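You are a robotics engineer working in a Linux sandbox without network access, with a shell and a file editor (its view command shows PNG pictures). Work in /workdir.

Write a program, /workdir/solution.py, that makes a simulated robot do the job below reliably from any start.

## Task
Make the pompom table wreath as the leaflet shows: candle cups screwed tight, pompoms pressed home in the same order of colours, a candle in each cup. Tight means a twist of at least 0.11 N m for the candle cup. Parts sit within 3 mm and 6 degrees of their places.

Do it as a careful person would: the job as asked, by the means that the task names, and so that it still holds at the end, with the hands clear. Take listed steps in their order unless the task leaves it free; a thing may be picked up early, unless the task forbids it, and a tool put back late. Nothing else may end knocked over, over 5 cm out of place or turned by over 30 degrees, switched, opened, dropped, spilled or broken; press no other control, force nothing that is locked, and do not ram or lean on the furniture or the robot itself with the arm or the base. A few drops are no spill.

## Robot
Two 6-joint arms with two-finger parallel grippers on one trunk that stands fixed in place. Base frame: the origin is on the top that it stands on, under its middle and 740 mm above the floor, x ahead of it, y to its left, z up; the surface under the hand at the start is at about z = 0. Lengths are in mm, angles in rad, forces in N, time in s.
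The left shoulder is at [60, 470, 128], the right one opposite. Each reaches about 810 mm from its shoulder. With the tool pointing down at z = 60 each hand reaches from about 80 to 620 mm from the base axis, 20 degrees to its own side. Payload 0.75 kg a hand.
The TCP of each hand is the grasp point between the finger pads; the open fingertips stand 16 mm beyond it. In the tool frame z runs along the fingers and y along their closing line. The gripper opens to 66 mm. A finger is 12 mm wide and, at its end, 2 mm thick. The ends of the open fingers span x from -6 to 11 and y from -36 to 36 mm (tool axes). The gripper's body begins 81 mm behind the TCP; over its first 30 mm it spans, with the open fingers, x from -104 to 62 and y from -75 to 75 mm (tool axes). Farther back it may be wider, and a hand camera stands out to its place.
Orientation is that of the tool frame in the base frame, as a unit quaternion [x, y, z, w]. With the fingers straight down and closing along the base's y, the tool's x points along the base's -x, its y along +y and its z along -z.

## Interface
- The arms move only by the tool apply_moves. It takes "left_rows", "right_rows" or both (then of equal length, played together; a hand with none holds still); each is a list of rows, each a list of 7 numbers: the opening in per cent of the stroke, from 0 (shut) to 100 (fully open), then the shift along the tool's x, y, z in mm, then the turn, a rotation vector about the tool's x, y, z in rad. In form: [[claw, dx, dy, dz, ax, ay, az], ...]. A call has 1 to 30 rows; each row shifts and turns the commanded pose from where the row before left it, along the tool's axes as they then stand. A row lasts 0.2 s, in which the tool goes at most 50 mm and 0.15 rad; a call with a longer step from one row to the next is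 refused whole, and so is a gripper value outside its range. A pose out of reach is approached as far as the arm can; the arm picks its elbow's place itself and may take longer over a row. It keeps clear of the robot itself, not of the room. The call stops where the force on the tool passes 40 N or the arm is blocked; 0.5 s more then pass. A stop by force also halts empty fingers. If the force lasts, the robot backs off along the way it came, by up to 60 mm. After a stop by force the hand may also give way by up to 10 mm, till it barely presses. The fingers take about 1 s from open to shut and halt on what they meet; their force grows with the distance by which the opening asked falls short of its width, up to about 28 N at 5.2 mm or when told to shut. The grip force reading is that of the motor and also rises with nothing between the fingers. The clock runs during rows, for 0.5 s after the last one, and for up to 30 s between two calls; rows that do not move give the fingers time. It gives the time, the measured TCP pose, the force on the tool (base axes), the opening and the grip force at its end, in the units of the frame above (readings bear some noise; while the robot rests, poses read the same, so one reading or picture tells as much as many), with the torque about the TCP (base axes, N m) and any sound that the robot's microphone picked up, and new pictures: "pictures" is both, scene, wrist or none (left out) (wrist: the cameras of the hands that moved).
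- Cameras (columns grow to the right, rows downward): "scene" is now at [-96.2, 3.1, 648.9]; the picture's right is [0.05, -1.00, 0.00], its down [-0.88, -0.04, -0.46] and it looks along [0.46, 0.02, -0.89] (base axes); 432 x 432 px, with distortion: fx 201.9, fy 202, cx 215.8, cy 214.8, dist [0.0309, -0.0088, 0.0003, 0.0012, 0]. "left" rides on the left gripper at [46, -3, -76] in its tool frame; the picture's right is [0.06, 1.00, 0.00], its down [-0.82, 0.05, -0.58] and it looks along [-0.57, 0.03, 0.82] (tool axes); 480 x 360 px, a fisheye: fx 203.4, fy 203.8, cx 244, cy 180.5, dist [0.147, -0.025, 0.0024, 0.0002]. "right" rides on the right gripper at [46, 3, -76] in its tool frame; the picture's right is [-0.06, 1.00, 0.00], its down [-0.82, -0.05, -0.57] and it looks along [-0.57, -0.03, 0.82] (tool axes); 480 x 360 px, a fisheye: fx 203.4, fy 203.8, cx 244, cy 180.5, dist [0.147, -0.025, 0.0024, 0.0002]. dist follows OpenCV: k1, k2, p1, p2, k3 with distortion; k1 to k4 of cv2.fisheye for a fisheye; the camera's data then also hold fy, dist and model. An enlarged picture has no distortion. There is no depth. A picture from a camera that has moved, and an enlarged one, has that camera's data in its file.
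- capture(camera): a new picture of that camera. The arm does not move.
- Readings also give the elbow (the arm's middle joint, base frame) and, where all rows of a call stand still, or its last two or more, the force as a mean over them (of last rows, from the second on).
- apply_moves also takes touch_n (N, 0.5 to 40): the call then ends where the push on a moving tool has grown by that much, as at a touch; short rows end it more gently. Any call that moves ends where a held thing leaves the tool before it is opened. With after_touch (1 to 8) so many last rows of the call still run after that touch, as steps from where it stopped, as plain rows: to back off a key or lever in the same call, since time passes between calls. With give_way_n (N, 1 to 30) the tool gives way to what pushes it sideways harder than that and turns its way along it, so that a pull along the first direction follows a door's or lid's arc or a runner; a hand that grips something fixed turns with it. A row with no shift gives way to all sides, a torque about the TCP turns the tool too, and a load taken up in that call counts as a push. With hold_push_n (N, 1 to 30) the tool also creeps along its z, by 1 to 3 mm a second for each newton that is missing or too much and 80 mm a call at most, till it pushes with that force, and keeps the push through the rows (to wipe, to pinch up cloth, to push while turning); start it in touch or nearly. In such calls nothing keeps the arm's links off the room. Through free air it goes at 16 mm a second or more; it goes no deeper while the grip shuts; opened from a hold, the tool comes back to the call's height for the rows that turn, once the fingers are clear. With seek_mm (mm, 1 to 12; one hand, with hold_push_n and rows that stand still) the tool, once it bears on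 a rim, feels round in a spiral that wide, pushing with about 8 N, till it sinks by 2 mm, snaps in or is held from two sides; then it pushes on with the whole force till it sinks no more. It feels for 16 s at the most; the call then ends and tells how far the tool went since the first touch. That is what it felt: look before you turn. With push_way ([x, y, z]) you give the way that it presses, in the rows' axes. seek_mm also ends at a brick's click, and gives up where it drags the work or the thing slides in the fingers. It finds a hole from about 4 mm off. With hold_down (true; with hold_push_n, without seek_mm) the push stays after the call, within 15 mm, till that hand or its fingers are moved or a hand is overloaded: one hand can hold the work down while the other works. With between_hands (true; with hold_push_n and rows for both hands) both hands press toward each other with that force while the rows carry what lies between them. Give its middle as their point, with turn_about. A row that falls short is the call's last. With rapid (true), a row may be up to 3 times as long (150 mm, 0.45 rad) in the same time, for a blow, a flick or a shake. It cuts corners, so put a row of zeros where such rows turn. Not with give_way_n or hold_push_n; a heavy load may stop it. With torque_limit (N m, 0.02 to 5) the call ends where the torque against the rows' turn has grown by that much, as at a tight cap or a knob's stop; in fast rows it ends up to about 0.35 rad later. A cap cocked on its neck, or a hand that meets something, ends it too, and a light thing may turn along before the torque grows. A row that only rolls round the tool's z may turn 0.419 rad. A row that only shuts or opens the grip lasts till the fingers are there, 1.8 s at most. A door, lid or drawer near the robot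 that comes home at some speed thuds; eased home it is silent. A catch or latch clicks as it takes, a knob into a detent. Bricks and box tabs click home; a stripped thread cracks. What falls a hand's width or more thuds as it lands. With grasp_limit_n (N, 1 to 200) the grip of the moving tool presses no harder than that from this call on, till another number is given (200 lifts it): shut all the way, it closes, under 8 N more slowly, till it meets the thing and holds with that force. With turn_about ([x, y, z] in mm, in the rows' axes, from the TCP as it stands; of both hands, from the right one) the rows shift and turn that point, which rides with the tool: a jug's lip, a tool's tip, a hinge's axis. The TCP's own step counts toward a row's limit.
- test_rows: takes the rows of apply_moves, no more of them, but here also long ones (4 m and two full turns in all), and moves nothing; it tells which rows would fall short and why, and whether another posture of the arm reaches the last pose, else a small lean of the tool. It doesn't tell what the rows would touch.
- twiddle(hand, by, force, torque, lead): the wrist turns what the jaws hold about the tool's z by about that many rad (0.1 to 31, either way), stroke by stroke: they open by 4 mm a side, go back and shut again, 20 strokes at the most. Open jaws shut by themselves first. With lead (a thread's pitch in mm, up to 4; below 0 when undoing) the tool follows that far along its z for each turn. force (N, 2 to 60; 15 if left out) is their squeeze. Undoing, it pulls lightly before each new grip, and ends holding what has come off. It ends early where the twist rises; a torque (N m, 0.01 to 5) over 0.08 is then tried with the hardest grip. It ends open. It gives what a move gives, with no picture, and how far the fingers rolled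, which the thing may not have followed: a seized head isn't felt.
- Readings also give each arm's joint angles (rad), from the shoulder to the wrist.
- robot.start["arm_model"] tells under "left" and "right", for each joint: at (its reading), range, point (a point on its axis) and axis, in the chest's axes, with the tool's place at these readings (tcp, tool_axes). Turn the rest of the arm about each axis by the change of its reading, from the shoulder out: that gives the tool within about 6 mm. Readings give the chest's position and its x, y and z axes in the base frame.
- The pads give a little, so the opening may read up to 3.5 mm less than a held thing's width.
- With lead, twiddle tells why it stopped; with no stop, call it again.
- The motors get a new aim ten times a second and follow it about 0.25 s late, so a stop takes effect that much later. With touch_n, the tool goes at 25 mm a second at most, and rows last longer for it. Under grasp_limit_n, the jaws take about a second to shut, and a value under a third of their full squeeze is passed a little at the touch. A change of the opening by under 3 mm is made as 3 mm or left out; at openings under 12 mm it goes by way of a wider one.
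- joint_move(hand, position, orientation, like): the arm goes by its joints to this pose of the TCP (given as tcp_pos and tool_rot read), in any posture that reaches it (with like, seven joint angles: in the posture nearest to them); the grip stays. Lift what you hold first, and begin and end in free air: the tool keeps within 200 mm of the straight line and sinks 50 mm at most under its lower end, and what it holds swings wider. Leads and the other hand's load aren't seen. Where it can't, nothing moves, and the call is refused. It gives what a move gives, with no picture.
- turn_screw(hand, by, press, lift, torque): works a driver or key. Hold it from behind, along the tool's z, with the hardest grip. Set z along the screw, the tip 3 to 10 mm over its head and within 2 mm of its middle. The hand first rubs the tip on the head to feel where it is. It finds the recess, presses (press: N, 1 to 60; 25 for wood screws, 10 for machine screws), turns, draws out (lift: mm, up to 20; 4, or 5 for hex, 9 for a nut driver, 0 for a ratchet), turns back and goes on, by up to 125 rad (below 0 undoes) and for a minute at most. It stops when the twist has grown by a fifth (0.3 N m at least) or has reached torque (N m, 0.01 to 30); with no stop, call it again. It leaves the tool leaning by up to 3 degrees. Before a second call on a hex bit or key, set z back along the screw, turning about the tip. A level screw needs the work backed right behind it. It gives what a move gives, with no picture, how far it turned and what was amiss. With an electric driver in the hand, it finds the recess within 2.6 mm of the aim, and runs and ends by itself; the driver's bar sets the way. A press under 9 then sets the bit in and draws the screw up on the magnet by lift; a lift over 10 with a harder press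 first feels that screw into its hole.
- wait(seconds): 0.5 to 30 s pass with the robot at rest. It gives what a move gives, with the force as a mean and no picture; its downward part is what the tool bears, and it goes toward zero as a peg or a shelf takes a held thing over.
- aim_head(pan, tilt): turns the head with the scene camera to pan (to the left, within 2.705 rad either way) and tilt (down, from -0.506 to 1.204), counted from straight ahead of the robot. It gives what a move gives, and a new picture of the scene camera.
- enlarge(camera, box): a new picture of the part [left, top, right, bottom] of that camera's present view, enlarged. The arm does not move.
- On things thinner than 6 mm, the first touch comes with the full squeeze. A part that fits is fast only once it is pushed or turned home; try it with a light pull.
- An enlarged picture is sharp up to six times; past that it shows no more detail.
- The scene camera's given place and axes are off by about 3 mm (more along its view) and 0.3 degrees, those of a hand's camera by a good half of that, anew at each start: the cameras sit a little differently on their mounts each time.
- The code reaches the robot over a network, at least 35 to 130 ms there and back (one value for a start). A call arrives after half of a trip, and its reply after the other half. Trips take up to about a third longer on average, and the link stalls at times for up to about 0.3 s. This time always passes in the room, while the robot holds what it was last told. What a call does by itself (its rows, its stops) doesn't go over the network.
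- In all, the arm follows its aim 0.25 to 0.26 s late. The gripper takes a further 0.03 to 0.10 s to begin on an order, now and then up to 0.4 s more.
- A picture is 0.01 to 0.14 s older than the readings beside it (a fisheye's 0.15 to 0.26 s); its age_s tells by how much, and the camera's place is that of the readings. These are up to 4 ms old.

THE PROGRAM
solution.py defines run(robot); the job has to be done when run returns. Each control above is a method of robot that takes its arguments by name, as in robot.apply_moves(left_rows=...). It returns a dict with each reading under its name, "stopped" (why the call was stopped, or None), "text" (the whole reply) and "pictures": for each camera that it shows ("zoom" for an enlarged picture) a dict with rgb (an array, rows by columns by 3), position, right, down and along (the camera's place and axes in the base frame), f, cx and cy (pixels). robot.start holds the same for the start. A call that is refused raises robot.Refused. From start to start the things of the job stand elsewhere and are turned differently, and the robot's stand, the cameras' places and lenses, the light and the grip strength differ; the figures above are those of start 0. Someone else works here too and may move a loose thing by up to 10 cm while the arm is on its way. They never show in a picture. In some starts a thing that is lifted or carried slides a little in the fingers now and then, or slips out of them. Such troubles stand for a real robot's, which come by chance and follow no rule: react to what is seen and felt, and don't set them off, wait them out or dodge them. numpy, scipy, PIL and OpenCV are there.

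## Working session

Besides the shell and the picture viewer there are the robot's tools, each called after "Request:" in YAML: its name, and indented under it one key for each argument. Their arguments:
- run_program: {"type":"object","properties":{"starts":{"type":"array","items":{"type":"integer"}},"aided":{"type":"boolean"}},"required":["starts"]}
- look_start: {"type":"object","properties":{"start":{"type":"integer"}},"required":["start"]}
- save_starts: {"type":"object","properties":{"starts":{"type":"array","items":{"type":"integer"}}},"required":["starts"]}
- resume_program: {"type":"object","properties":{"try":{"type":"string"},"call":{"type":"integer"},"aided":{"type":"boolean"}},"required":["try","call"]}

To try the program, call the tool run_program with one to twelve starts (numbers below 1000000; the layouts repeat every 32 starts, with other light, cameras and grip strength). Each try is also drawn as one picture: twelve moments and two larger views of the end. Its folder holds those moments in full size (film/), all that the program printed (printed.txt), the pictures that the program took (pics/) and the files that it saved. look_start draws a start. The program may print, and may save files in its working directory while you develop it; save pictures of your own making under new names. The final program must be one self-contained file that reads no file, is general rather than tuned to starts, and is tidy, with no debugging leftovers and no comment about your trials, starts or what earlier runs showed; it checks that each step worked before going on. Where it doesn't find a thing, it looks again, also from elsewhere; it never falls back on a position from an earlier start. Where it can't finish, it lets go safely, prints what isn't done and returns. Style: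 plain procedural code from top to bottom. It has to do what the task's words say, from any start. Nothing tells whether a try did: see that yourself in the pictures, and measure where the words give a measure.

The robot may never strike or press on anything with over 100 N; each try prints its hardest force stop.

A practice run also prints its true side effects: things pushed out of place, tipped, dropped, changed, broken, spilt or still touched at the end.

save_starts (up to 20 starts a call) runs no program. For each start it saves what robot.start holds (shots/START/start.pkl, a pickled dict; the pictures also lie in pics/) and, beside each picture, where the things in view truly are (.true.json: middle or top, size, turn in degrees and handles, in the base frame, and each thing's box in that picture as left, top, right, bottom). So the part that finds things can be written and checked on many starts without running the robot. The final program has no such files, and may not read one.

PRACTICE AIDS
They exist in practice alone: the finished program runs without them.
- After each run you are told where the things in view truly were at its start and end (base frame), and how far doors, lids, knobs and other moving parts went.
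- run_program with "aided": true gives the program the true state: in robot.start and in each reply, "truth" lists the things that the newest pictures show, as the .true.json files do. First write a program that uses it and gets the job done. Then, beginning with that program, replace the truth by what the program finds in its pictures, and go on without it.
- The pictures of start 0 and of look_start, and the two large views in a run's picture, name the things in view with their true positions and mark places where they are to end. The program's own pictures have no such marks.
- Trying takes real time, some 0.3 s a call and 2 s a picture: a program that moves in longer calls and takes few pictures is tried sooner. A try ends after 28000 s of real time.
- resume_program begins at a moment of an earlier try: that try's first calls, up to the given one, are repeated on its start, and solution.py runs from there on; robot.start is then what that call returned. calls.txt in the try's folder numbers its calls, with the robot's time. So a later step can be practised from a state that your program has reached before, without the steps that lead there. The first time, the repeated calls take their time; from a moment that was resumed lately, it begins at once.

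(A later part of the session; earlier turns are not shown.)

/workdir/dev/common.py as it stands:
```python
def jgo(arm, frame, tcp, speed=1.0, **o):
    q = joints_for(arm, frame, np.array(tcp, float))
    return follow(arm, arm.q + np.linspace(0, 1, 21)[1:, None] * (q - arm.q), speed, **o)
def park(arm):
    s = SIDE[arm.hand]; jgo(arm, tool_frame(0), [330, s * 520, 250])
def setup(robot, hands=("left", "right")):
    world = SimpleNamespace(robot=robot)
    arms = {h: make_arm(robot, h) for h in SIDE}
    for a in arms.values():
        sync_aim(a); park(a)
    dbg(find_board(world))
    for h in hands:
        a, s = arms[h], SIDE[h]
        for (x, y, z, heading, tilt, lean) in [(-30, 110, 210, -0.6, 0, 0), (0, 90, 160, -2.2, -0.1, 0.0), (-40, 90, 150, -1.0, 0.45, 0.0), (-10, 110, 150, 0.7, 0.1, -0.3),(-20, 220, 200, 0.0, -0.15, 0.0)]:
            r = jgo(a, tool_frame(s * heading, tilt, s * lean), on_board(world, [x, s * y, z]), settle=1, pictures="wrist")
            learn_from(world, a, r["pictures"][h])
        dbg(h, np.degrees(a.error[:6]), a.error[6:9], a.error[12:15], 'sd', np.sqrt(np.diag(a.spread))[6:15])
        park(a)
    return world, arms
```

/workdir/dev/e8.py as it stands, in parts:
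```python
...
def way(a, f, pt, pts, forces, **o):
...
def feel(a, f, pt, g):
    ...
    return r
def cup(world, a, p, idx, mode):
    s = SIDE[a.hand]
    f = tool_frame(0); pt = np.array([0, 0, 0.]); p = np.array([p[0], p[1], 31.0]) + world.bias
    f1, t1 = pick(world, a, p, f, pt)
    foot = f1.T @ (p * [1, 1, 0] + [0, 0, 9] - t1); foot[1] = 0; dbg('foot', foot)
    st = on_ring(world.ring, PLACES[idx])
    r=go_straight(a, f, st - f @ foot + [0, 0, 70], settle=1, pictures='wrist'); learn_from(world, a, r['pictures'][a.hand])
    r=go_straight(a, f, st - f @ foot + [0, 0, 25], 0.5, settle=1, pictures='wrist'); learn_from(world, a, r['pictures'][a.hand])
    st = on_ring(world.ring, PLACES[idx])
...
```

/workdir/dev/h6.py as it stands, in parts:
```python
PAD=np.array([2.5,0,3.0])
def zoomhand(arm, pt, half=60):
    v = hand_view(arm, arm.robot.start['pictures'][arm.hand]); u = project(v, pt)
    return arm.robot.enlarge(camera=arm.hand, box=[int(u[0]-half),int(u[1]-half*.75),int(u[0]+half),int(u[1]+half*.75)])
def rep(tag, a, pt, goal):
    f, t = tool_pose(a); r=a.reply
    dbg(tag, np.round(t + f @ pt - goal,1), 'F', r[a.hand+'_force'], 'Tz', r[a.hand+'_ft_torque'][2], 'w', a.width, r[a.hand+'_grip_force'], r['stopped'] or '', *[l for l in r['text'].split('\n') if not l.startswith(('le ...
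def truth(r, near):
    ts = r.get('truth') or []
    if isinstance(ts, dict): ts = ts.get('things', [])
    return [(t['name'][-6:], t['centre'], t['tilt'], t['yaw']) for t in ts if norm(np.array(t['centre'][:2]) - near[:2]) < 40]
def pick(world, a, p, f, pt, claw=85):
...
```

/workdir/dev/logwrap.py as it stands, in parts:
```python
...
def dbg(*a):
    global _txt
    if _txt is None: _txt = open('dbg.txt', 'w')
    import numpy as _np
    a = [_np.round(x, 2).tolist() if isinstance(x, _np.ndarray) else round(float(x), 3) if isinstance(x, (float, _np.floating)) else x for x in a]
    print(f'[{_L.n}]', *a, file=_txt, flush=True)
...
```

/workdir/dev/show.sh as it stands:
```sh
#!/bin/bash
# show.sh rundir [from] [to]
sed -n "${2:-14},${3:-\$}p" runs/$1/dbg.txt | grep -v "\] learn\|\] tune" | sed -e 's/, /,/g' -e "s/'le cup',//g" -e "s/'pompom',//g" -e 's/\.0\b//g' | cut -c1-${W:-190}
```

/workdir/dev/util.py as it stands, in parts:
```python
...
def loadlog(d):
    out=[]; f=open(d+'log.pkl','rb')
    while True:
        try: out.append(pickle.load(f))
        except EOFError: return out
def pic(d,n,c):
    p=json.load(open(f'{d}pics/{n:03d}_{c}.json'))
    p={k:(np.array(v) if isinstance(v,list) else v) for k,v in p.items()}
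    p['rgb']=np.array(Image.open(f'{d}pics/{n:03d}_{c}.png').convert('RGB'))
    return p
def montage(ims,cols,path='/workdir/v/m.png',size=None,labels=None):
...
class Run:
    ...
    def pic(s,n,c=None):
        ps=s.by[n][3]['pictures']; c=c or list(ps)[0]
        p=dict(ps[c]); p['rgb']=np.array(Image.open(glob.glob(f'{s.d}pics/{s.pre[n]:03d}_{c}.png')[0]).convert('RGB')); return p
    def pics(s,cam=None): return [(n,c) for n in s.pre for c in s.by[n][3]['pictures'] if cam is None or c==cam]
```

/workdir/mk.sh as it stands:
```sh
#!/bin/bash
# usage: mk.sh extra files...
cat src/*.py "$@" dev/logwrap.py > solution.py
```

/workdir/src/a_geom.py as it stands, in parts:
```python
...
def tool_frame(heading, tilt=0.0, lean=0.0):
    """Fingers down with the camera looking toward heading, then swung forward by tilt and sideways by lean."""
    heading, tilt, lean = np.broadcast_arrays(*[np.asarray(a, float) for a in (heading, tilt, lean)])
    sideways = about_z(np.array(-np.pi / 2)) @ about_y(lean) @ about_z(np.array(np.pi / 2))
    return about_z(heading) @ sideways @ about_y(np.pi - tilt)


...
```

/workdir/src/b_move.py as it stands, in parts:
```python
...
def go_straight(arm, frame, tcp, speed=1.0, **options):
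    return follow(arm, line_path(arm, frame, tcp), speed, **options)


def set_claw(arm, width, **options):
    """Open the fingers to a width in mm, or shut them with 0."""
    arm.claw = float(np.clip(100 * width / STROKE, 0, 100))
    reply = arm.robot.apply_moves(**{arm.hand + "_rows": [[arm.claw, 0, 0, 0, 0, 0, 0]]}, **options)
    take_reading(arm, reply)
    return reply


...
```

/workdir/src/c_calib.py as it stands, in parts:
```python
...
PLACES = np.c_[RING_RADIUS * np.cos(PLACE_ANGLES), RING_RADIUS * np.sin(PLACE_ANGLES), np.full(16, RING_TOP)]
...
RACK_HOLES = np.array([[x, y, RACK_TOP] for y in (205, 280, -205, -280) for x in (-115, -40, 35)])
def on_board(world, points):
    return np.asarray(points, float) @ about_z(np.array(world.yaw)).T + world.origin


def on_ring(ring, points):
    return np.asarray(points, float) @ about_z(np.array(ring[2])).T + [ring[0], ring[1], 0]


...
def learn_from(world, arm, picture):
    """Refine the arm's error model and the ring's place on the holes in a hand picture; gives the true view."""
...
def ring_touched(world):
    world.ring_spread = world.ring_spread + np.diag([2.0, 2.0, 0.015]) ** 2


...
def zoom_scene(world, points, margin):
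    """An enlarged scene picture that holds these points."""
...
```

Request:
run_program:
  starts: [0,1,2,6]
  aided: true

```text
start 0: the program ran to its end; ended at 288 s after 191 calls; force stops 0; side effects: none; picture: runs/011_start0/film.png
truly, at the start (base frame, mm): battery candle middle [294.0, 385.0, 72.0], turned -90.0 degrees; battery candle middle [394.0, 385.0, 72.0], turned -90.0 degrees; battery candle middle [294.0, -345.0, 72.0], turned -90.0 degrees; battery candle middle [394.0, -345.0, 72.0], turned -90.0 degrees; candle cup middle [373.0, 494.0, 16.0], turned -5.0 degrees; candle cup middle [504.0, 225.0, 25.0], turned -90.0 degrees; candle cup middle [506.0, -170.0, 25.0], turned 99.0 degrees; candle cup middle [529.0, -314.0, 25.0], turned 125.0 degrees; wreath pompom middle [511.0, 353.0, 30.0], turned 43.0 degrees; wreath pompom middle [339.0, -399.0, 30.0], turned 43.0 degrees; wreath pompom middle [269.0, 225.0, 42.0], turned -90.0 degrees; wreath pompom middle [344.0, -185.0, 42.0], turned -90.0 degrees; wreath pompom middle [419.0, 225.0, 42.0], turned -90.0 degrees; wreath pompom middle [466.0, -306.0, 30.0], turned -132.0 degrees; wreath pompom middle [479.0, 426.0, 30.0], turned -120.0 degrees; wreath pompom middle [269.0, -185.0, 42.0], turned -90.0 degrees
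truly, at the end (base frame, mm): battery candle middle [294.0, 385.0, 72.0], turned -90.0 degrees; battery candle middle [394.0, 385.0, 72.0], turned -90.0 degrees; battery candle middle [294.0, -345.0, 72.0], turned -90.0 degrees; battery candle middle [394.0, -345.0, 72.0], turned -90.0 degrees; candle cup middle [373.0, 494.0, 16.0], turned -5.0 degrees; candle cup middle [299.0, 101.0, 47.0], turned -66.0 degrees; candle cup middle [297.0, -66.0, 47.0], turned 114.0 degrees; candle cup middle [529.0, -314.0, 25.0], turned 125.0 degrees; wreath pompom middle [521.0, 360.0, 31.0], turned 35.0 degrees; wreath pompom middle [344.0, -396.0, 30.0], turned 35.0 degrees; wreath pompom middle [269.0, 225.0, 42.0], turned -90.0 degrees; wreath pompom middle [380.0, -101.0, 46.0], turned -79.0 degrees; wreath pompom middle [419.0, 225.0, 42.0], turned -90.0 degrees; wreath pompom middle [457.0, -313.0, 31.0], turned -140.0 degrees; wreath pompom middle [472.0, 416.0, 31.0], turned -128.0 degrees; wreath pompom middle [269.0, -185.0, 42.0], turned -90.0 degrees

start 1: the program ran to its end; ended at 283 s after 174 calls; force stops 0; side effects: wreath green3 is still touched; picture: runs/011_start1/film.png
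truly, at the start (base frame, mm): battery candle middle [294.0, 385.0, 72.0], turned -90.0 degrees; battery candle middle [394.0, 385.0, 72.0], turned -90.0 degrees; battery candle middle [294.0, -345.0, 72.0], turned -90.0 degrees; battery candle middle [394.0, -345.0, 72.0], turned -90.0 degrees; candle cup middle [488.0, 429.0, 25.0], turned 118.0 degrees; candle cup middle [504.0, 225.0, 25.0], turned -90.0 degrees; candle cup middle [499.0, -163.0, 25.0], turned 173.0 degrees; candle cup middle [541.0, -254.0, 25.0], turned 81.0 degrees; wreath pompom middle [208.0, 360.0, 31.0], turned -79.0 degrees; wreath pompom middle [129.0, -243.0, 18.0], turned -57.0 degrees; wreath pompom middle [233.0, 210.0, 30.0], turned -60.0 degrees; wreath pompom middle [344.0, -185.0, 42.0], turned -90.0 degrees; wreath pompom middle [419.0, 225.0, 42.0], turned -90.0 degrees; wreath pompom middle [481.0, -343.0, 31.0], turned -138.0 degrees; wreath pompom middle [482.0, 307.0, 31.0], turned 178.0 degrees; wreath pompom middle [120.0, -145.0, 18.0], turned 63.0 degrees
truly, at the end (base frame, mm): battery candle middle [294.0, 385.0, 72.0], turned -90.0 degrees; battery candle middle [394.0, 385.0, 72.0], turned -90.0 degrees; battery candle middle [294.0, -345.0, 72.0], turned -90.0 degrees; battery candle middle [394.0, -345.0, 72.0], turned -90.0 degrees; candle cup middle [488.0, 429.0, 25.0], turned 118.0 degrees; candle cup middle [283.0, 66.0, 47.0], turned -79.0 degrees; candle cup middle [303.0, -65.0, 47.0], turned 98.0 degrees; candle cup middle [541.0, -254.0, 25.0], turned 81.0 degrees; wreath pompom middle [208.0, 360.0, 31.0], turned -79.0 degrees; wreath pompom middle [129.0, -243.0, 18.0], turned -57.0 degrees; wreath pompom middle [233.0, 210.0, 30.0], turned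 -56.0 degrees; wreath pompom middle [323.0, -520.0, 247.0], turned -90.0 degrees; wreath pompom middle [419.0, 225.0, 42.0], turned -90.0 degrees; wreath pompom middle [481.0, -343.0, 31.0], turned -138.0 degrees; wreath pompom middle [481.0, 306.0, 31.0], turned 178.0 degrees; wreath pompom middle [120.0, -145.0, 18.0], turned 63.0 degrees

start 2: the program ran to its end; ended at 280 s after 152 calls; force stops 0; side effects: wreath green3 is still touched; picture: runs/011_start2/film.png
truly, at the start (base frame, mm): battery candle middle [294.0, 385.0, 72.0], turned -90.0 degrees; battery candle middle [394.0, 385.0, 72.0], turned -90.0 degrees; battery candle middle [294.0, -345.0, 72.0], turned -90.0 degrees; battery candle middle [394.0, -345.0, 72.0], turned -90.0 degrees; candle cup middle [497.0, 425.0, 25.0], turned 32.0 degrees; candle cup middle [479.0, 218.0, 25.0], turned 129.0 degrees; candle cup middle [504.0, -185.0, 25.0], turned -90.0 degrees; candle cup middle [495.0, -357.0, 25.0], turned 157.0 degrees; wreath pompom middle [198.0, 302.0, 24.0], turned 162.0 degrees; wreath pompom middle [481.0, -267.0, 30.0], turned 63.0 degrees; wreath pompom middle [276.0, 202.0, 42.0], turned -178.0 degrees; wreath pompom middle [344.0, -185.0, 42.0], turned -90.0 degrees; wreath pompom middle [419.0, 225.0, 42.0], turned -90.0 degrees; wreath pompom middle [419.0, -260.0, 42.0], turned -90.0 degrees; wreath pompom middle [470.0, 298.0, 30.0], turned 73.0 degrees; wreath pompom middle [229.0, -177.0, 30.0], turned 19.0 degrees
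truly, at the end (base frame, mm): battery candle middle [294.0, 385.0, 72.0], turned -90.0 degrees; battery candle middle [394.0, 385.0, 72.0], turned -90.0 degrees; battery candle middle [294.0, -345.0, 72.0], turned -90.0 degrees; battery candle middle [394.0, -345.0, 72.0], turned -90.0 degrees; candle cup middle [497.0, 425.0, 25.0], turned 32.0 degrees; candle cup middle [302.0, 100.0, 47.0], turned 127.0 degrees; candle cup middle [298.0, -67.0, 47.0], turned -83.0 degrees; candle cup middle [495.0, -357.0, 25.0], turned 157.0 degrees; wreath pompom middle [198.0, 302.0, 24.0], turned 162.0 degrees; wreath pompom middle [490.0, -260.0, 31.0], turned 40.0 degrees; wreath pompom middle [276.0, 199.0, 41.0], turned -178.0 degrees; wreath pompom middle [314.0, -521.0, 247.0], turned -90.0 degrees; wreath pompom middle [419.0, 225.0, 42.0], turned -90.0 degrees; wreath pompom middle [419.0, -260.0, 42.0], turned -90.0 degrees; wreath pompom middle [477.0, 307.0, 31.0], turned 50.0 degrees; wreath pompom middle [229.0, -177.0, 30.0], turned -3.0 degrees

start 6: the program ran to its end; ended at 308 s after 198 calls; force stops 0; side effects: none; picture: runs/011_start6/film.png
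truly, at the start (base frame, mm): battery candle middle [294.0, 385.0, 72.0], turned -90.0 degrees; battery candle middle [394.0, 385.0, 72.0], turned -90.0 degrees; battery candle middle [294.0, -345.0, 72.0], turned -90.0 degrees; battery candle middle [394.0, -345.0, 72.0], turned -90.0 degrees; candle cup middle [464.0, 396.0, 25.0], turned -105.0 degrees; candle cup middle [504.0, 225.0, 25.0], turned -90.0 degrees; candle cup middle [504.0, -185.0, 25.0], turned -90.0 degrees; candle cup middle [537.0, -289.0, 25.0], turned 152.0 degrees; wreath pompom middle [356.0, 332.0, 39.0], turned -34.0 degrees; wreath pompom middle [398.0, -407.0, 30.0], turned 66.0 degrees; wreath pompom middle [222.0, 210.0, 30.0], turned -73.0 degrees; wreath pompom middle [344.0, -185.0, 42.0], turned -90.0 degrees; wreath pompom middle [419.0, 225.0, 42.0], turned -90.0 degrees; wreath pompom middle [482.0, -353.0, 30.0], turned -11.0 degrees; wreath pompom middle [239.0, 380.0, 30.0], turned -18.0 degrees; wreath pompom middle [269.0, -185.0, 42.0], turned -90.0 degrees
truly, at the end (base frame, mm): battery candle middle [294.0, 385.0, 72.0], turned -90.0 degrees; battery candle middle [394.0, 385.0, 72.0], turned -90.0 degrees; battery candle middle [294.0, -345.0, 72.0], turned -90.0 degrees; battery candle middle [394.0, -345.0, 72.0], turned -90.0 degrees; candle cup middle [464.0, 396.0, 25.0], turned -105.0 degrees; candle cup middle [300.0, 100.0, 47.0], turned -64.0 degrees; candle cup middle [299.0, -67.0, 47.0], turned -77.0 degrees; candle cup middle [537.0, -289.0, 25.0], turned 152.0 degrees; wreath pompom middle [356.0, 332.0, 39.0], turned -34.0 degrees; wreath pompom middle [407.0, -399.0, 31.0], turned 38.0 degrees; wreath pompom middle [221.0, 205.0, 31.0],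 turned -103.0 degrees; wreath pompom middle [383.0, -102.0, 46.0], turned -99.0 degrees; wreath pompom middle [419.0, 225.0, 42.0], turned -90.0 degrees; wreath pompom middle [491.0, -361.0, 31.0], turned -40.0 degrees; wreath pompom middle [249.0, 369.0, 30.0], turned -40.0 degrees; wreath pompom middle [269.0, -185.0, 42.0], turned -90.0 degrees
```

```bash
cd /workdir; for s in 0 1 2 6; do echo == $s; W=150 dev/show.sh 011_start$s 15 | grep -v "truth\|shut\|foot\|regrip\|seated" | sed -e 's/F \[\([^]]*\),\([^],]*\)\] /Fz \2 /' -e 's/^\[[0-9]*\] //' -e 's/the commanded pose.*//' -e 's/stopped.*//' | awk '/^cmd/{printf "%s>%s(%s) ",$2,$4,$8; c=1; next} /^\[\(/{printf "   %s\n",$0; next} {if(c)print ""; c=0; printf "%s ",$0; if($1!="turn")print ""}'; done
```

```text
== 0
feel [0.2,0,-3.4,4.9] [0.4,0.5,-6.6,0.4] 
   [([300,104,50],0,-90)]
turn 3.88 lag 12 [-0.3,1.5,1] Fz 2.7 Tz 0.04 w 31.4 18     [([300,104,49],0,47)]
turn 9.66 lag 9 [0.3,-0.7,0.4] Fz -0.2 Tz 0.04 w 31.1 16.8     [([300,103,49],0,77)]
turn 15.44 lag 6 [-0.6,0.5,0.6] Fz 0.4 Tz 0.03 w 31.1 16.3     [([300,103,47],0,106)]
turn 18.81 lag 0 [0.2,0.3,0.3] Fz 3.3 Tz -0.14 w 31.1 15     [([300,103,47],0,-73)]
curve [([300,103,47],0,-73)] 
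15>1(0.11) 30>24(0.13) 45>36(0.18) 60>48(0.14) 75>70(0.19) 90>79(0.19) 105>91(0.19) 120>110(0.2) 135>122(0.25) 150>141(0.21)    [([301,103,47],0,-81)]
130>139(-0.15) 110>119(-0.19) 90>106(-0.23) 70>81(-0.18) 50>61(-0.17) 30>39(-0.18) 10>20(-0.13) -10>-2(-0.14) -30>-20(-0.1) -50>-46(-0.08) -70>-60(-0.17) -90>-86(-0.08) -110>-100(-0.1) -130>-132(-0.05)    [([300,103,47],0,-65)]
   [([300,103,47],0,-65)] [384.71,22.15,-0.08]

feel [-0.2,-0.8,-5.2,0.2] 
   [([299,-65,50],0,99)]
turn 1.92 lag 15 [-0,-0.2,3.9] Fz 4.7 Tz 0.07 w 31.1 17.1     [([299,-65,49],0,-11)]
turn 7.70 lag 13 [-1.4,-2.6,1.2] Fz -0.2 Tz 0.05 w 31.4 16.5     [([299,-65,49],0,17)]
turn 13.48 lag 7 [-3.7,-3.6,1.7] Fz 0.8 Tz 0.09 w 31.1 16.4     [([297,-65,47],0,46)]
turn 18.88 lag 0 [-1.7,-3,3.1] Fz -0.5 Tz -0.23 w 31.1 15.7     [([298,-66,47],0,102)]
curve [([298,-66,47],0,102)] 
15>8(0.22) 30>21(0.27) 45>38(0.24) 60>57(0.23) 75>63(0.31) 90>75(0.27) 105>97(0.23) 120>112(0.26) 135>124(0.18) 150>143(0.18)    [([298,-66,47],0,99)]
130>144(-0.19) 110>126(-0.26) 90>107(-0.25) 70>85(-0.27) 50>68(-0.23) 30>40(-0.25) 10>23(-0.29) -10>5(-0.22) -30>-12(-0.26) -50>-42(-0.2) -70>-50(-0.24) -90>-82(-0.21) -110>-102(-0.19) -130>-122(-0.15)    [([298,-66,47],0,114)]
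   [([298,-66,47],0,114)] [383.23,20.14,-0.15]

feel [-1.6,-0.5,-6.2,2.2] 
8N [-0.1,0,-16.2] Fz 9.3 Tz 0.09 w 40 26.8  
press [-0.6,-0.2,42.5] Fz 23.4 Tz -0.05 w 12.9 0  
   [([381,-101,46],0,-90)]
pull 26 [-0.7,0.8,24.3] Fz -1.8 Tz -0.06 w 40 27.7  
pull 30 [-0.6,0.5,30.2] Fz -1.9 Tz -0.02 w 40 27.8  
pull 34 [-0.8,0.4,33.1] Fz -2.2 Tz 0.02 w 40 28  
   [([380,-101,58],2,-89)]
real time 861.791 
== 1
feel [-0.3,1.1,-7.6,2.9] 
   [([300,105,50],0,-90)]
turn 3.95 lag 14 [-0.1,1.1,1.2] Fz 4.2 Tz 0.04 w 31.5 16.1     [([300,105,49],0,44)]
turn 9.72 lag 13 [0.5,-0.8,0.5] Fz 0.4 Tz 0.04 w 31 15     [([300,104,48],0,75)]
turn 15.50 lag 9 [0.7,0.8,0] Fz -0.2 Tz 0.03 w 31 14.2     [([299,105,47],0,103)]
turn 20.62 lag 0 [7.8,-0.6,2.7] Fz 0.9 Tz -0.01 w 0 0.7     [([281,101,47],0,-86)]
curve [] 
15>12(0.01) 30>28(0.05) 45>44(0.03) 60>54(0.02) 75>70(0.05) 90>87(0.01) 105>103(0.03) 120>119(0.05) 135>133(0.03) 150>147(0.03) 
[] 
130>138(-0.04) 110>120(-0.04) 90>94(-0.02) 70>77(-0.02) 50>60(-0.04) 30>36(0.02) 10>20(-0.01) -10>2(-0.02) -30>-23(-0.04) -50>-42(-0.04) -70>-59(-0.03) -90>-79(-0.03) -110>-108(-0.04) -130>-118(-0.05) 
[] 
[] [388.32,22.82,0.78] 
feel [-1.9,-2.8,-6.8,0] 
   [([299,-60,47],0,173)]
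turn 1.86 lag 15 [-2,-1.5,1.4] Fz -1.3 Tz 0.05 w 31.2 15.4     [([298,-62,47],0,66)]
turn 7.63 lag 17 [1.4,0.5,0.5] Fz -0.1 Tz 0 w 31.2 14.2     [([301,-60,47],0,95)]
turn 13.41 lag 17 [-1.3,1.7,0.6] Fz 0.5 Tz 0.04 w 31.4 14.9     [([300,-56,47],1,124)]
turn 19.19 lag 13 [0.6,-0.5,0.8] Fz 5 Tz 0.05 w 31 15     [([302,-57,47],0,152)]
turn 24.96 lag 17 [-1.7,2.5,0.3] Fz 0.1 Tz -0.01 w 31 14.7     [([300,-54,47],1,-179)]
turn 30.74 lag 3 [0.4,-0.1,-0.2] Fz 1.4 Tz 0.06 w 31.5 14.7     [([303,-55,47],0,-150)]
curve [([303,-56,47],0,-149)] 
twiddle 8 [0.1,-1,0.4] Fz 0.1 Tz 0.01 w 47 0  fingers rolled: 2.007 strokes: 2 
   [([303,-65,47],0,98)]
   [([303,-65,47],0,98)] [385.69,25.19,0.28]
feel [-0.8,0.5,-1.8,8.1] [-0.4,-2.3,-1.8,5.9] [1.5,-1.7,-1.7,8.1] [0.4,-2.4,-2.1,7.5] 
real time 733.928 
== 2
feel [-0.1,0.9,-6.7,2.3] 
   [([300,105,50],0,128)]
turn 3.89 lag 3 [-1.1,1,2.3] Fz 5.4 Tz 0.03 w 31.2 17.3     [([300,104,49],0,-95)]
turn 9.67 lag 3 [-0.8,0.1,-0.7] Fz 0 Tz 0.08 w 31.2 15.2     [([299,104,49],0,-66)]
turn 15.47 lag 0 [-0.7,0.3,-0.2] Fz -0.2 Tz 0.06 w 31.2 15.9     [([299,105,48],0,-37)]
turn 18.72 lag 0 [-0.1,-1.1,-0] Fz -0.8 Tz -0.22 w 31.2 15.9     [([301,101,47],0,135)]
curve [([301,102,47],0,135)] 
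twiddle 24 [1.4,-5.7,4.3] Fz -0.9 Tz -0.05 w 66.1 0 the twist at the wrist rose to the torque asked for fingers rolled: 0 strokes: 2 st 
   [([301,102,47],0,128)]
   [([301,102,47],0,128)] [395.38,18.12,-0.23]
feel [-0.3,-0.7,-6.3,1.6] 
   [([300,-65,50],0,-90)]
turn 1.87 lag 11 [-0.4,-0.6,3.4] Fz 7 Tz 0.05 w 31.5 17.1     [([300,-65,49],0,163)]
turn 7.64 lag 11 [1,1.5,-1.7] Fz 0.5 Tz 0.08 w 31.2 15     [([301,-65,48],0,-167)]
turn 13.40 lag 13 [-0.3,-0.3,-1.4] Fz 1.4 Tz 0.08 w 31.2 14.5     [([300,-66,47],0,-138)]
turn 19.08 lag 0 [-1,0.8,-1.8] Fz -0.2 Tz -0.22 w 31.2 14.1     [([299,-65,47],0,-90)]
curve [([299,-65,47],0,-90)] 
15>-0(0.27) 30>8(0.33) 45>28(0.42) 60>37(0.42) 75>54(0.47) 90>67(0.51) 105>75(0.49) 120>96(0.56) 135>118(0.48) 150>127(0.58)    [([295,-62,47],0,-92)]
130>128(0.31) 110>114(-0.09) 90>98(-0.18) 70>86(-0.23) 50>64(-0.23) 30>39(-0.07) 10>29(-0.31) -10>4(-0.25) -30>-15(-0.21) -50>-38(-0.21) -70>-56(-0.26) -90>-77(-0.29) -110>-99(-0.22) -130>-114(-0.23)    [([300,-66,47],0,-82)]
   [([300,-66,47],0,-82)] [395.51,16.89,-0.35]

feel [0,0.1,-3.8,5.6] [-0.8,-0.8,-2.1,6] [-1.4,-0.7,-3.4,4] [-1.5,-0.5,-3.7,4.1] 
real time 829.418 
== 6
feel [-0.3,0.9,-4.5,0.9] 
   [([300,104,50],0,-90)]
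turn 3.88 lag 8 [0.1,0.7,2.2] Fz 5.3 Tz 0.02 w 31.3 17.8     [([300,104,49],0,48)]
turn 9.67 lag 3 [-0.6,0.2,-1.8] Fz -0.2 Tz 0.1 w 31 15     [([300,103,48],0,80)]
turn 15.44 lag 8 [-1.2,1.3,-1.1] Fz -0.3 Tz 0.12 w 31 14.5     [([300,104,47],0,108)]
turn 18.78 lag 0 [0.6,-0.3,-0.8] Fz 2.1 Tz -0.17 w 31 14.2     [([300,104,47],0,-71)]
curve [([300,104,47],0,-71)] 
15>7(0.13) 30>16(0.22) 45>33(0.12) 60>52(0.15) 75>67(0.21) 90>81(0.2) 105>91(0.22) 120>115(0.13) 135>116(0.18) 150>135(0.24)    [([301,104,47],0,-78)]
130>136(0.04) 110>128(-0.17) 90>101(-0.14) 70>81(-0.18) 50>63(-0.18) 30>44(-0.17) 10>25(-0.15) -10>5(-0.12) -30>-21(-0.09) -50>-43(-0.14) -70>-57(-0.07) -90>-82(-0.1) -110>-100(-0.1) -130>-120(-0.07)    [([300,103,47],0,-64)]
   [([299,103,47],0,-64)] [383.06,18.42,-0.08]

feel [-0.7,-0.4,-7.2,0.2] 
   [([299,-64,50],0,-90)]
turn 1.82 lag 12 [-0.1,0,1.3] Fz 4.1 Tz 0.11 w 31.3 17.8     [([299,-64,49],0,166)]
turn 7.60 lag 16 [0.6,1.1,-0.3] Fz 0 Tz 0.04 w 31 14.6     [([299,-64,48],0,-162)]
turn 13.39 lag 15 [-3.8,-3.3,-0.2] Fz 2.2 Tz 0.05 w 31 15.2     [([296,-64,47],0,-135)]
turn 19.17 lag 11 [0.5,2.5,0.9] Fz 0 Tz 0.1 w 28.6 14.9     [([298,-69,47],0,-85)]
turn 19.53 lag 0 [1,-4,1.1] Fz 0.6 Tz -0.11 w 31.2 14.1     [([300,-67,47],0,-90)]
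curve [([300,-67,47],0,-90)] 
15>1(0.16) 30>21(0.13) 45>31(0.14) 60>41(0.19) 75>63(0.26) 90>71(0.28) 105>86(0.33) 120>102(0.39) 135>109(0.47) 150>127(0.49)    [([300,-67,47],0,-90)]
130>128(0.2) 110>119(-0.18) 90>104(-0.25) 70>86(-0.28) 50>67(-0.3) 30>49(-0.26) 10>23(-0.25) -10>1(-0.26) -30>-17(-0.24) -50>-34(-0.22) -70>-57(-0.21) -90>-76(-0.22) -110>-94(-0.23) -130>-121(-0.21)    [([300,-67,47],0,-77)]
   [([300,-67,47],0,-77)] [383.43,15.36,0.02]

feel [-2.9,-0.6,-6.5,2.4] 
8N [0.4,-0.4,-17] Fz 6.4 Tz 0.04 w 39.1 33.7  
press [-0.2,0.1,43] Fz 25.1 Tz -0.02 w 13.7 0.4  
   [([383,-101,46],0,-92)]
pull 26 [-1.1,0.2,25.4] Fz -3.3 Tz -0.02 w 40.4 32.6  
pull 30 [-1.2,0.1,29.6] Fz -1.7 Tz -0.01 w 40.4 32.2  
pull 34 [-0.6,-0.1,34.3] Fz -2.8 Tz 0.03 w 40.4 32.4  
   [([382,-101,59],2,-94)]
real time 929.296 
```

```bash
cd /workdir
cat > /tmp/s.py <<'E'
import sys; sys.path.insert(0,'dev')
from util import *
import collections
c=collections.Counter()
for d in sorted(glob.glob('runs/0[01]*_start*/log.pkl')):
    for e in loadlog(d[:-7]):
        for k in e[3]:
            if not k.startswith(('left_','right_')): c[k]+=1
        if 'sound' in e[3].get('text','').lower() or 'heard' in e[3].get('text','').lower(): print(d,e[0],[l for l in e[3]['text'].split('\n') if 'ound' in l or 'heard' in l])
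print(c)
R=Run('008_start1'); ps=[p for p in R.pics() if p[0]>=98]; print(ps)
montage([R.pic(*p)['rgb'] for p in ps if p[1]!='scene'][:6],3,size=(432,380))
E
python /tmp/s.py
```

```text
Counter({'stopped': 1912, 'text': 1912, 'pictures': 1912, 'clock': 1691, 'chest position': 1691, 'chest axes': 1691, 'head pan, tilt': 1691, 'truth': 1484, "right joints allow a turn about the tool's z of": 816, "left joints allow a turn about the tool's z of": 709, '3.85 times; it has an f, cx and cy of its own': 35, '3.84 times; it has an f, cx and cy of its own': 30, 'arm_model': 14, 'taken': 14, '3.83 times; it has an f, cx and cy of its own': 13, '6.02 times; it has an f, cx and cy of its own': 10, '3.66 times; it has an f, cx and cy of its own': 9, '6.01 times; it has an f, cx and cy of its own': 8, '3.86 times; it has an f, cx and cy of its own': 8, '3.69 times; it has an f, cx and cy of its own': 6, 'fingers rolled': 5, 'strokes': 5, '3.81 times; it has an f, cx and cy of its own': 5, '5.21 times; it has an f, cx and cy of its own': 4, '3.67 times; it has an f, cx and cy of its own': 4, '3.74 times; it has an f, cx and cy of its own': 4, '3.80 times; it has an f, cx and cy of its own': 4, '3.70 times; it has an f, cx and cy of its own': 4, '3.79 times; it has an f, cx and cy of its own': 4, '3.10 times; it has an f, cx and cy of its own': 3, '1.52 times; it has an f, cx and cy of its own': 3, '3.65 times; it has an f, cx and cy of its own': 3, '3.77 times; it has an f, cx and cy of its own': 3, '3.76 times; it has an f, cx and cy of its own': 3, '5.28 times; it has an f, cx and cy of its own': 3, '6.03 times; it has an f, cx and cy of its own': 3, '3.63 times; it has an f, cx and cy of its own': 3, 'the right tool went since the first touch': 3, 'stopped in row 3 (right hand)':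 3, '1.60 times; it has an f, cx and cy of its own': 2, '3.12 times; it has an f, cx and cy of its own': 2, '3.68 times; it has an f, cx and cy of its own': 2, '5.15 times; it has an f, cx and cy of its own': 2, '3.78 times; it has an f, cx and cy of its own': 2, '5.76 times; it has an f, cx and cy of its own': 2, '3.64 times; it has an f, cx and cy of its own': 2, '3.71 times; it has an f, cx and cy of its own': 2, '3.72 times; it has an f, cx and cy of its own': 2, '3.75 times; it has an f, cx and cy of its own': 2, '3.87 times; it has an f, cx and cy of its own': 2, 'stopped in row 11 (left hand)': 2, '3.82 times; it has an f, cx and cy of its own': 2, '1.61 times; it has an f, cx and cy of its own': 1, '1.66 times; it has an f, cx and cy of its own': 1, '1.51 times; it has an f, cx and cy of its own': 1, '3.14 times; it has an f, cx and cy of its own': 1, '3.73 times; it has an f, cx and cy of its own': 1, '3.88 times; it has an f, cx and cy of its own': 1, 'stopped in row 7 (left hand)': 1, 'stopped in row 1 (left hand)': 1, '5.80 times; it has an f, cx and cy of its own': 1, '6.04 times; it has an f, cx and cy of its own': 1, 'stopped in row 28 (right hand)': 1, '3.62 times; it has an f, cx and cy of its own': 1, 'stopped in row 14 (left hand)': 1, '5.03 times; it has an f, cx and cy of its own': 1, 'stopped in row 17 (left hand)': 1, 'stopped in row 15 (right hand)': 1, '3.60 times; it has an f, cx and cy of its own': 1})
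[(99, 'zoom'), (104, 'zoom'), (107, 'right'), (109, 'zoom'), (110, 'scene'), (111, 'zoom'), (112, 'zoom'), (113, 'zoom')]
```

View /workdir/v/m.png

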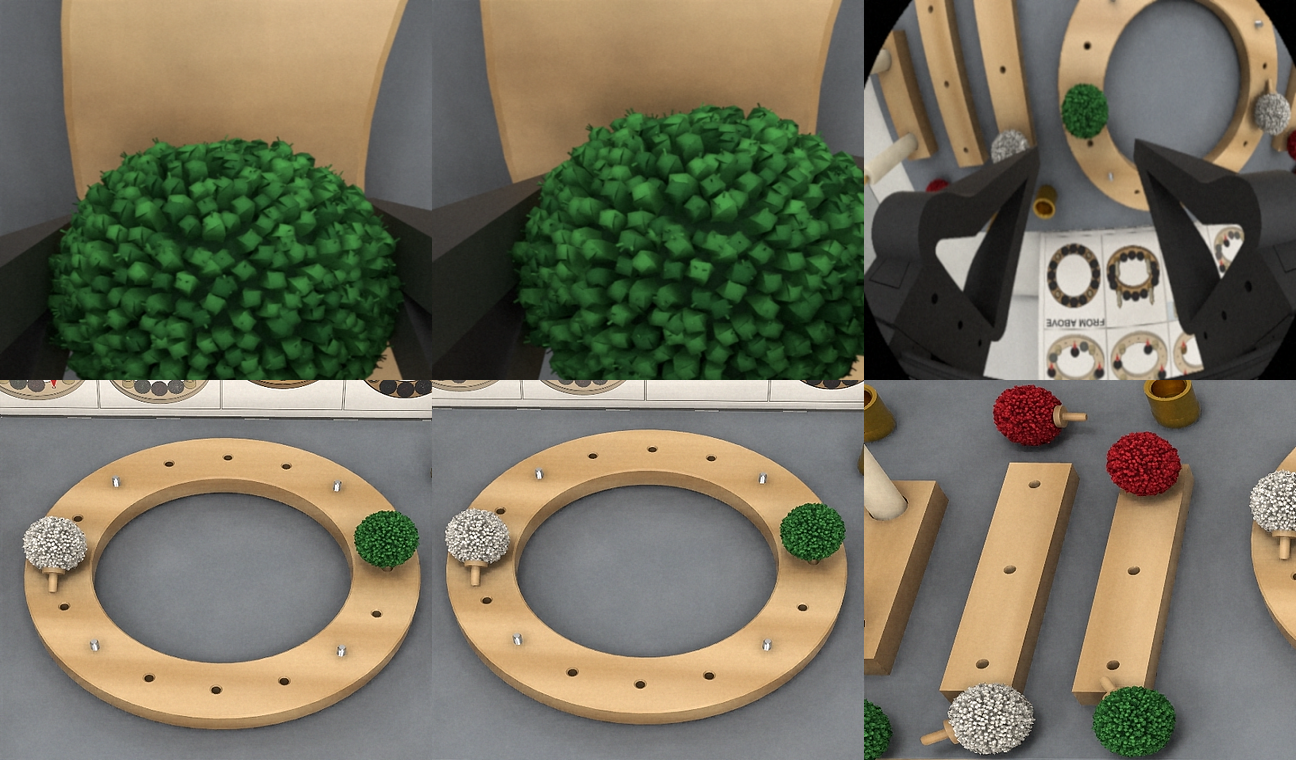

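```bash
cd /workdir && cat > /tmp/s.py <<'E'
import sys; sys.path.insert(0,'dev')
from util import *
ims=[];lab=[]
for r,ns in (('011_start0',None),('011_start6',None),('010_start64',(72,78,139,145))):
    R=Run(r); ps=[p for p in R.pics() if p[1]=='zoom']
    ps=ps[-1:] if ns is None else [p for p in ps if p[0] in ns]
    for p in ps:
        ims.append(R.pic(*p)['rgb']); lab.append(f'{r} {p[0]}')
        print(r,p,[(t['name'][-4:],t['centre'],t['tilt']) for t in R.by[p[0]][3]['truth']])
montage(ims,3,size=(400,300),labels=lab)
R=Run('011_start0')
for n in range(R.log[-1][0]-14,R.log[-1][0]+1):
    e=R.by[n]; print(n,e[1],e[3].get('right_force'),e[3].get('right_tcp_pos'))
E
python /tmp/s.py
```

```text
011_start0 (188, 'zoom') [('ndle', [294.0, 385.0, 72.0], 0), ('ndle', [394.0, 385.0, 72.0], 0), ('ndle', [294.0, -345.0, 72.0], 0), ('ndle', [394.0, -345.0, 72.0], 0), (' cup', [373.0, 494.0, 16.0], 91), (' cup', [299.0, 101.0, 47.0], 0), (' cup', [297.0, -66.0, 47.0], 0), (' cup', [529.0, -314.0, 25.0], 0), ('mpom', [521.0, 360.0, 31.0], 90), ('mpom', [344.0, -396.0, 30.0], 90), ('mpom', [269.0, 225.0, 42.0], 0), ('mpom', [380.0, -101.0, 58.0], 2), ('mpom', [419.0, 225.0, 42.0], 0), ('mpom', [457.0, -313.0, 31.0], 90), ('mpom', [472.0, 416.0, 31.0], 90), ('mpom', [269.0, -185.0, 42.0], 0)]
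011_start6 (195, 'zoom') [('ndle', [294.0, 385.0, 72.0], 0), ('ndle', [394.0, 385.0, 72.0], 0), ('ndle', [294.0, -345.0, 72.0], 0), ('ndle', [394.0, -345.0, 72.0], 0), (' cup', [464.0, 396.0, 25.0], 0), (' cup', [300.0, 100.0, 47.0], 0), (' cup', [299.0, -67.0, 47.0], 0), (' cup', [537.0, -289.0, 25.0], 0), ('mpom', [356.0, 332.0, 39.0], 0), ('mpom', [407.0, -399.0, 31.0], 90), ('mpom', [221.0, 205.0, 31.0], 90), ('mpom', [382.0, -101.0, 59.0], 2), ('mpom', [419.0, 225.0, 42.0], 0), ('mpom', [491.0, -361.0, 31.0], 90), ('mpom', [249.0, 369.0, 30.0], 90), ('mpom', [269.0, -185.0, 42.0], 0)]
010_start64 (72, 'zoom') [('ndle', [294.0, 385.0, 72.0], 0), ('ndle', [394.0, 385.0, 72.0], 0), ('ndle', [294.0, -345.0, 72.0], 0), ('ndle', [394.0, -345.0, 72.0], 0), (' cup', [373.0, 494.0, 16.0], 91), (' cup', [504.0, 225.0, 25.0], 0), (' cup', [506.0, -170.0, 25.0], 0), (' cup', [529.0, -314.0, 25.0], 0), ('mpom', [521.0, 360.0, 31.0], 90), ('mpom', [344.0, -396.0, 30.0], 90), ('mpom', [338.0, 129.0, 46.0], 1), ('mpom', [344.0, -185.0, 42.0], 0), ('mpom', [419.0, 225.0, 42.0], 0), ('mpom', [457.0, -313.0, 31.0], 90), ('mpom', [472.0, 416.0, 31.0], 90), ('mpom', [269.0, -185.0, 42.0], 0)]
010_start64 (78, 'zoom') [('ndle', [294.0, 385.0, 72.0], 0), ('ndle', [394.0, 385.0, 72.0], 0), ('ndle', [294.0, -345.0, 72.0], 0), ('ndle', [394.0, -345.0, 72.0], 0), (' cup', [373.0, 494.0, 16.0], 91), (' cup', [504.0, 225.0, 25.0], 0), (' cup', [506.0, -170.0, 25.0], 0), (' cup', [529.0, -314.0, 25.0], 0), ('mpom', [521.0, 360.0, 31.0], 90), ('mpom', [344.0, -396.0, 30.0], 90), ('mpom', [337.0, 130.0, 65.0], 1), ('mpom', [344.0, -185.0, 42.0], 0), ('mpom', [419.0, 225.0, 42.0], 0), ('mpom', [457.0, -313.0, 31.0], 90), ('mpom', [472.0, 416.0, 31.0], 90), ('mpom', [269.0, -185.0, 42.0], 0)]
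010_start64 (139, 'zoom') [('ndle', [294.0, 385.0, 72.0], 0), ('ndle', [394.0, 385.0, 72.0], 0), ('ndle', [294.0, -345.0, 72.0], 0), ('ndle', [394.0, -345.0, 72.0], 0), (' cup', [373.0, 494.0, 16.0], 91), (' cup', [504.0, 225.0, 25.0], 0), (' cup', [506.0, -170.0, 25.0], 0), (' cup', [529.0, -314.0, 25.0], 0), ('mpom', [521.0, 360.0, 31.0], 90), ('mpom', [344.0, -396.0, 30.0], 90), ('mpom', [337.0, 129.0, 46.0], 0), ('mpom', [344.0, -185.0, 42.0], 0), ('mpom', [419.0, 225.0, 42.0], 0), ('mpom', [457.0, -313.0, 31.0], 90), ('mpom', [472.0, 416.0, 31.0], 90), ('mpom', [338.0, -89.0, 46.0], 1)]
010_start64 (145, 'zoom') [('ndle', [294.0, 385.0, 72.0], 0), ('ndle', [394.0, 385.0, 72.0], 0), ('ndle', [294.0, -345.0, 72.0], 0), ('ndle', [394.0, -345.0, 72.0], 0), (' cup', [373.0, 494.0, 16.0], 91), (' cup', [504.0, 225.0, 25.0], 0), (' cup', [506.0, -170.0, 25.0], 0), (' cup', [529.0, -314.0, 25.0], 0), ('mpom', [521.0, 360.0, 31.0], 90), ('mpom', [344.0, -396.0, 30.0], 90), ('mpom', [337.0, 128.0, 46.0], 0), ('mpom', [344.0, -185.0, 42.0], 0), ('mpom', [419.0, 225.0, 42.0], 0), ('mpom', [457.0, -313.0, 31.0], 90), ('mpom', [472.0, 416.0, 31.0], 90), ('mpom', [338.0, -89.0, 63.0], 0)]
177 apply_moves [0.2, -0.7, 9.3] [382.9, -106.7, 54.4]
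178 apply_moves [0.0, -1.3, 6.4] [381.1, -108.7, 48.7]
179 apply_moves [0.5, 0.4, -3.0] [380.8, -107.8, 113.0]
180 apply_moves [-3.3, -4.2, -0.8] [381.0, -103.5, 103.8]
181 apply_moves [-1.3, -0.7, 23.4] [382.7, -102.7, 91.4]
182 apply_moves [2.5, 4.3, -0.2] [381.7, -105.3, 114.6]
183 apply_moves [0.1, 1.3, 2.0] [381.9, -104.4, 55.5]
184 apply_moves [-0.2, 0.2, 0.7] [382.6, -105.9, 54.6]
185 apply_moves [0.6, 2.5, -1.8] [381.6, -106.0, 57.6]
186 apply_moves [1.1, 1.8, -1.9] [381.7, -106.3, 63.4]
187 apply_moves [1.7, 0.7, -2.2] [381.3, -106.3, 66.3]
188 enlarge None None
189 apply_moves [1.2, 1.4, -2.6] [381.2, -107.0, 67.1]
190 apply_moves [1.2, 0.9, -2.5] [380.2, -108.1, 133.6]
191 apply_moves [3.4, -0.8, 1.4] [328.8, -518.6, 253.5]
```

View /workdir/v/m.png

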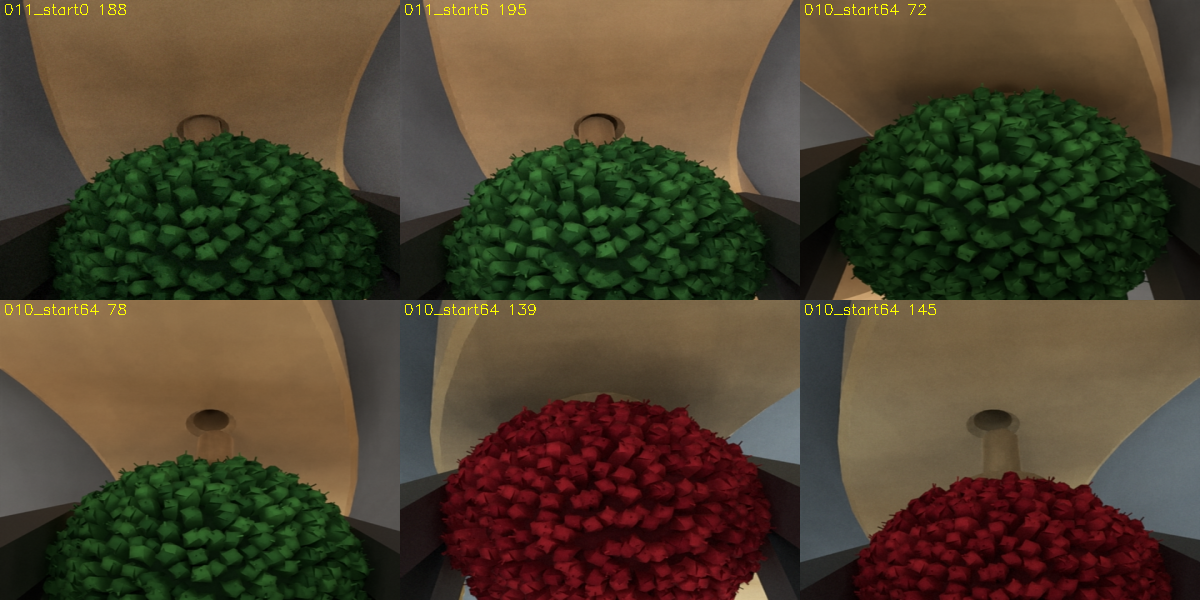

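```bash
cd /workdir && python - <<'E'
s=open('dev/e8.py').read()
head=s[:s.index('def cup(')]
open('dev/h8.py','w').write(head)
open('dev/e9.py','w').write('''
def pompom(world, a, src, places, tilt=0.5):
    ball = on_board(world, RACK_HOLES[src]) + [0, 0, 21.5]
    f = tool_frame(0, tilt)
    f1, t1 = pick(world, a, ball, f, PAD)
    tip = f1.T @ (ball - [0, 0, 37.5] - t1); tip[1] = (f1.T @ [0, 0, -37.5])[1]
    for place in places:
        hole = on_ring(world.ring, PLACES[place])
        go_straight(a, f, hole - f @ tip + [0, 0, 50])
        r=go_straight(a, f, hole - f @ tip + [0, 0, 14], 0.4, settle=1, pictures='wrist'); learn_from(world, a, r['pictures'][a.hand])
        hole = on_ring(world.ring, PLACES[place]); zoomhand(a, hole + [0, 0, 15]); dbg('PLACE', src, place)
        if feel(a, f, tip, hole):
            for z, F in ((8, 1), (11, 2), (14, 3), (15, 8), (15, 12)):
                way(a, f, tip, [hole + [0, 0, -z]] * 2, F); rep(f'{z} {F}', a, tip, hole)
            dbg(truth(zoomhand(a, hole + [0, 0, 10]), hole))
            if place == places[-1]: break
            way(a, f, tip, [hole + [0, 0, -z] for z in (13, 11, 9, 7)], 0); rep('pull', a, tip, hole)
            r = zoomhand(a, hole + [0, 0, 10]); dbg(truth(r, hole))
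        go_straight(a, f, hole - f @ tip + [0, 0, 14], 0.15); rep('out', a, tip, hole); ring_touched(world)
    set_claw(a, 54); r = go_straight(a, f, hole + [0, 0, 105], 0.5, pictures='wrist'); dbg(truth(r, hole))
def run(robot):
    world, arms = setup(robot); L, R = arms['left'], arms['right']
    zoom_scene(world, on_board(world, [[230, 210, 20], [230, -210, 20], [300, 210, 260], [300, -210, 260]]), 0)
    pompom(world, R, 7, [13, 12, 11]); park(R)
    pompom(world, L, 2, [3, 5, 4]); park(L)
''')
E
./mk.sh dev/common.py dev/h6.py dev/h8.py dev/e9.py && python -c "import solution"
```

```text
(no output)
```

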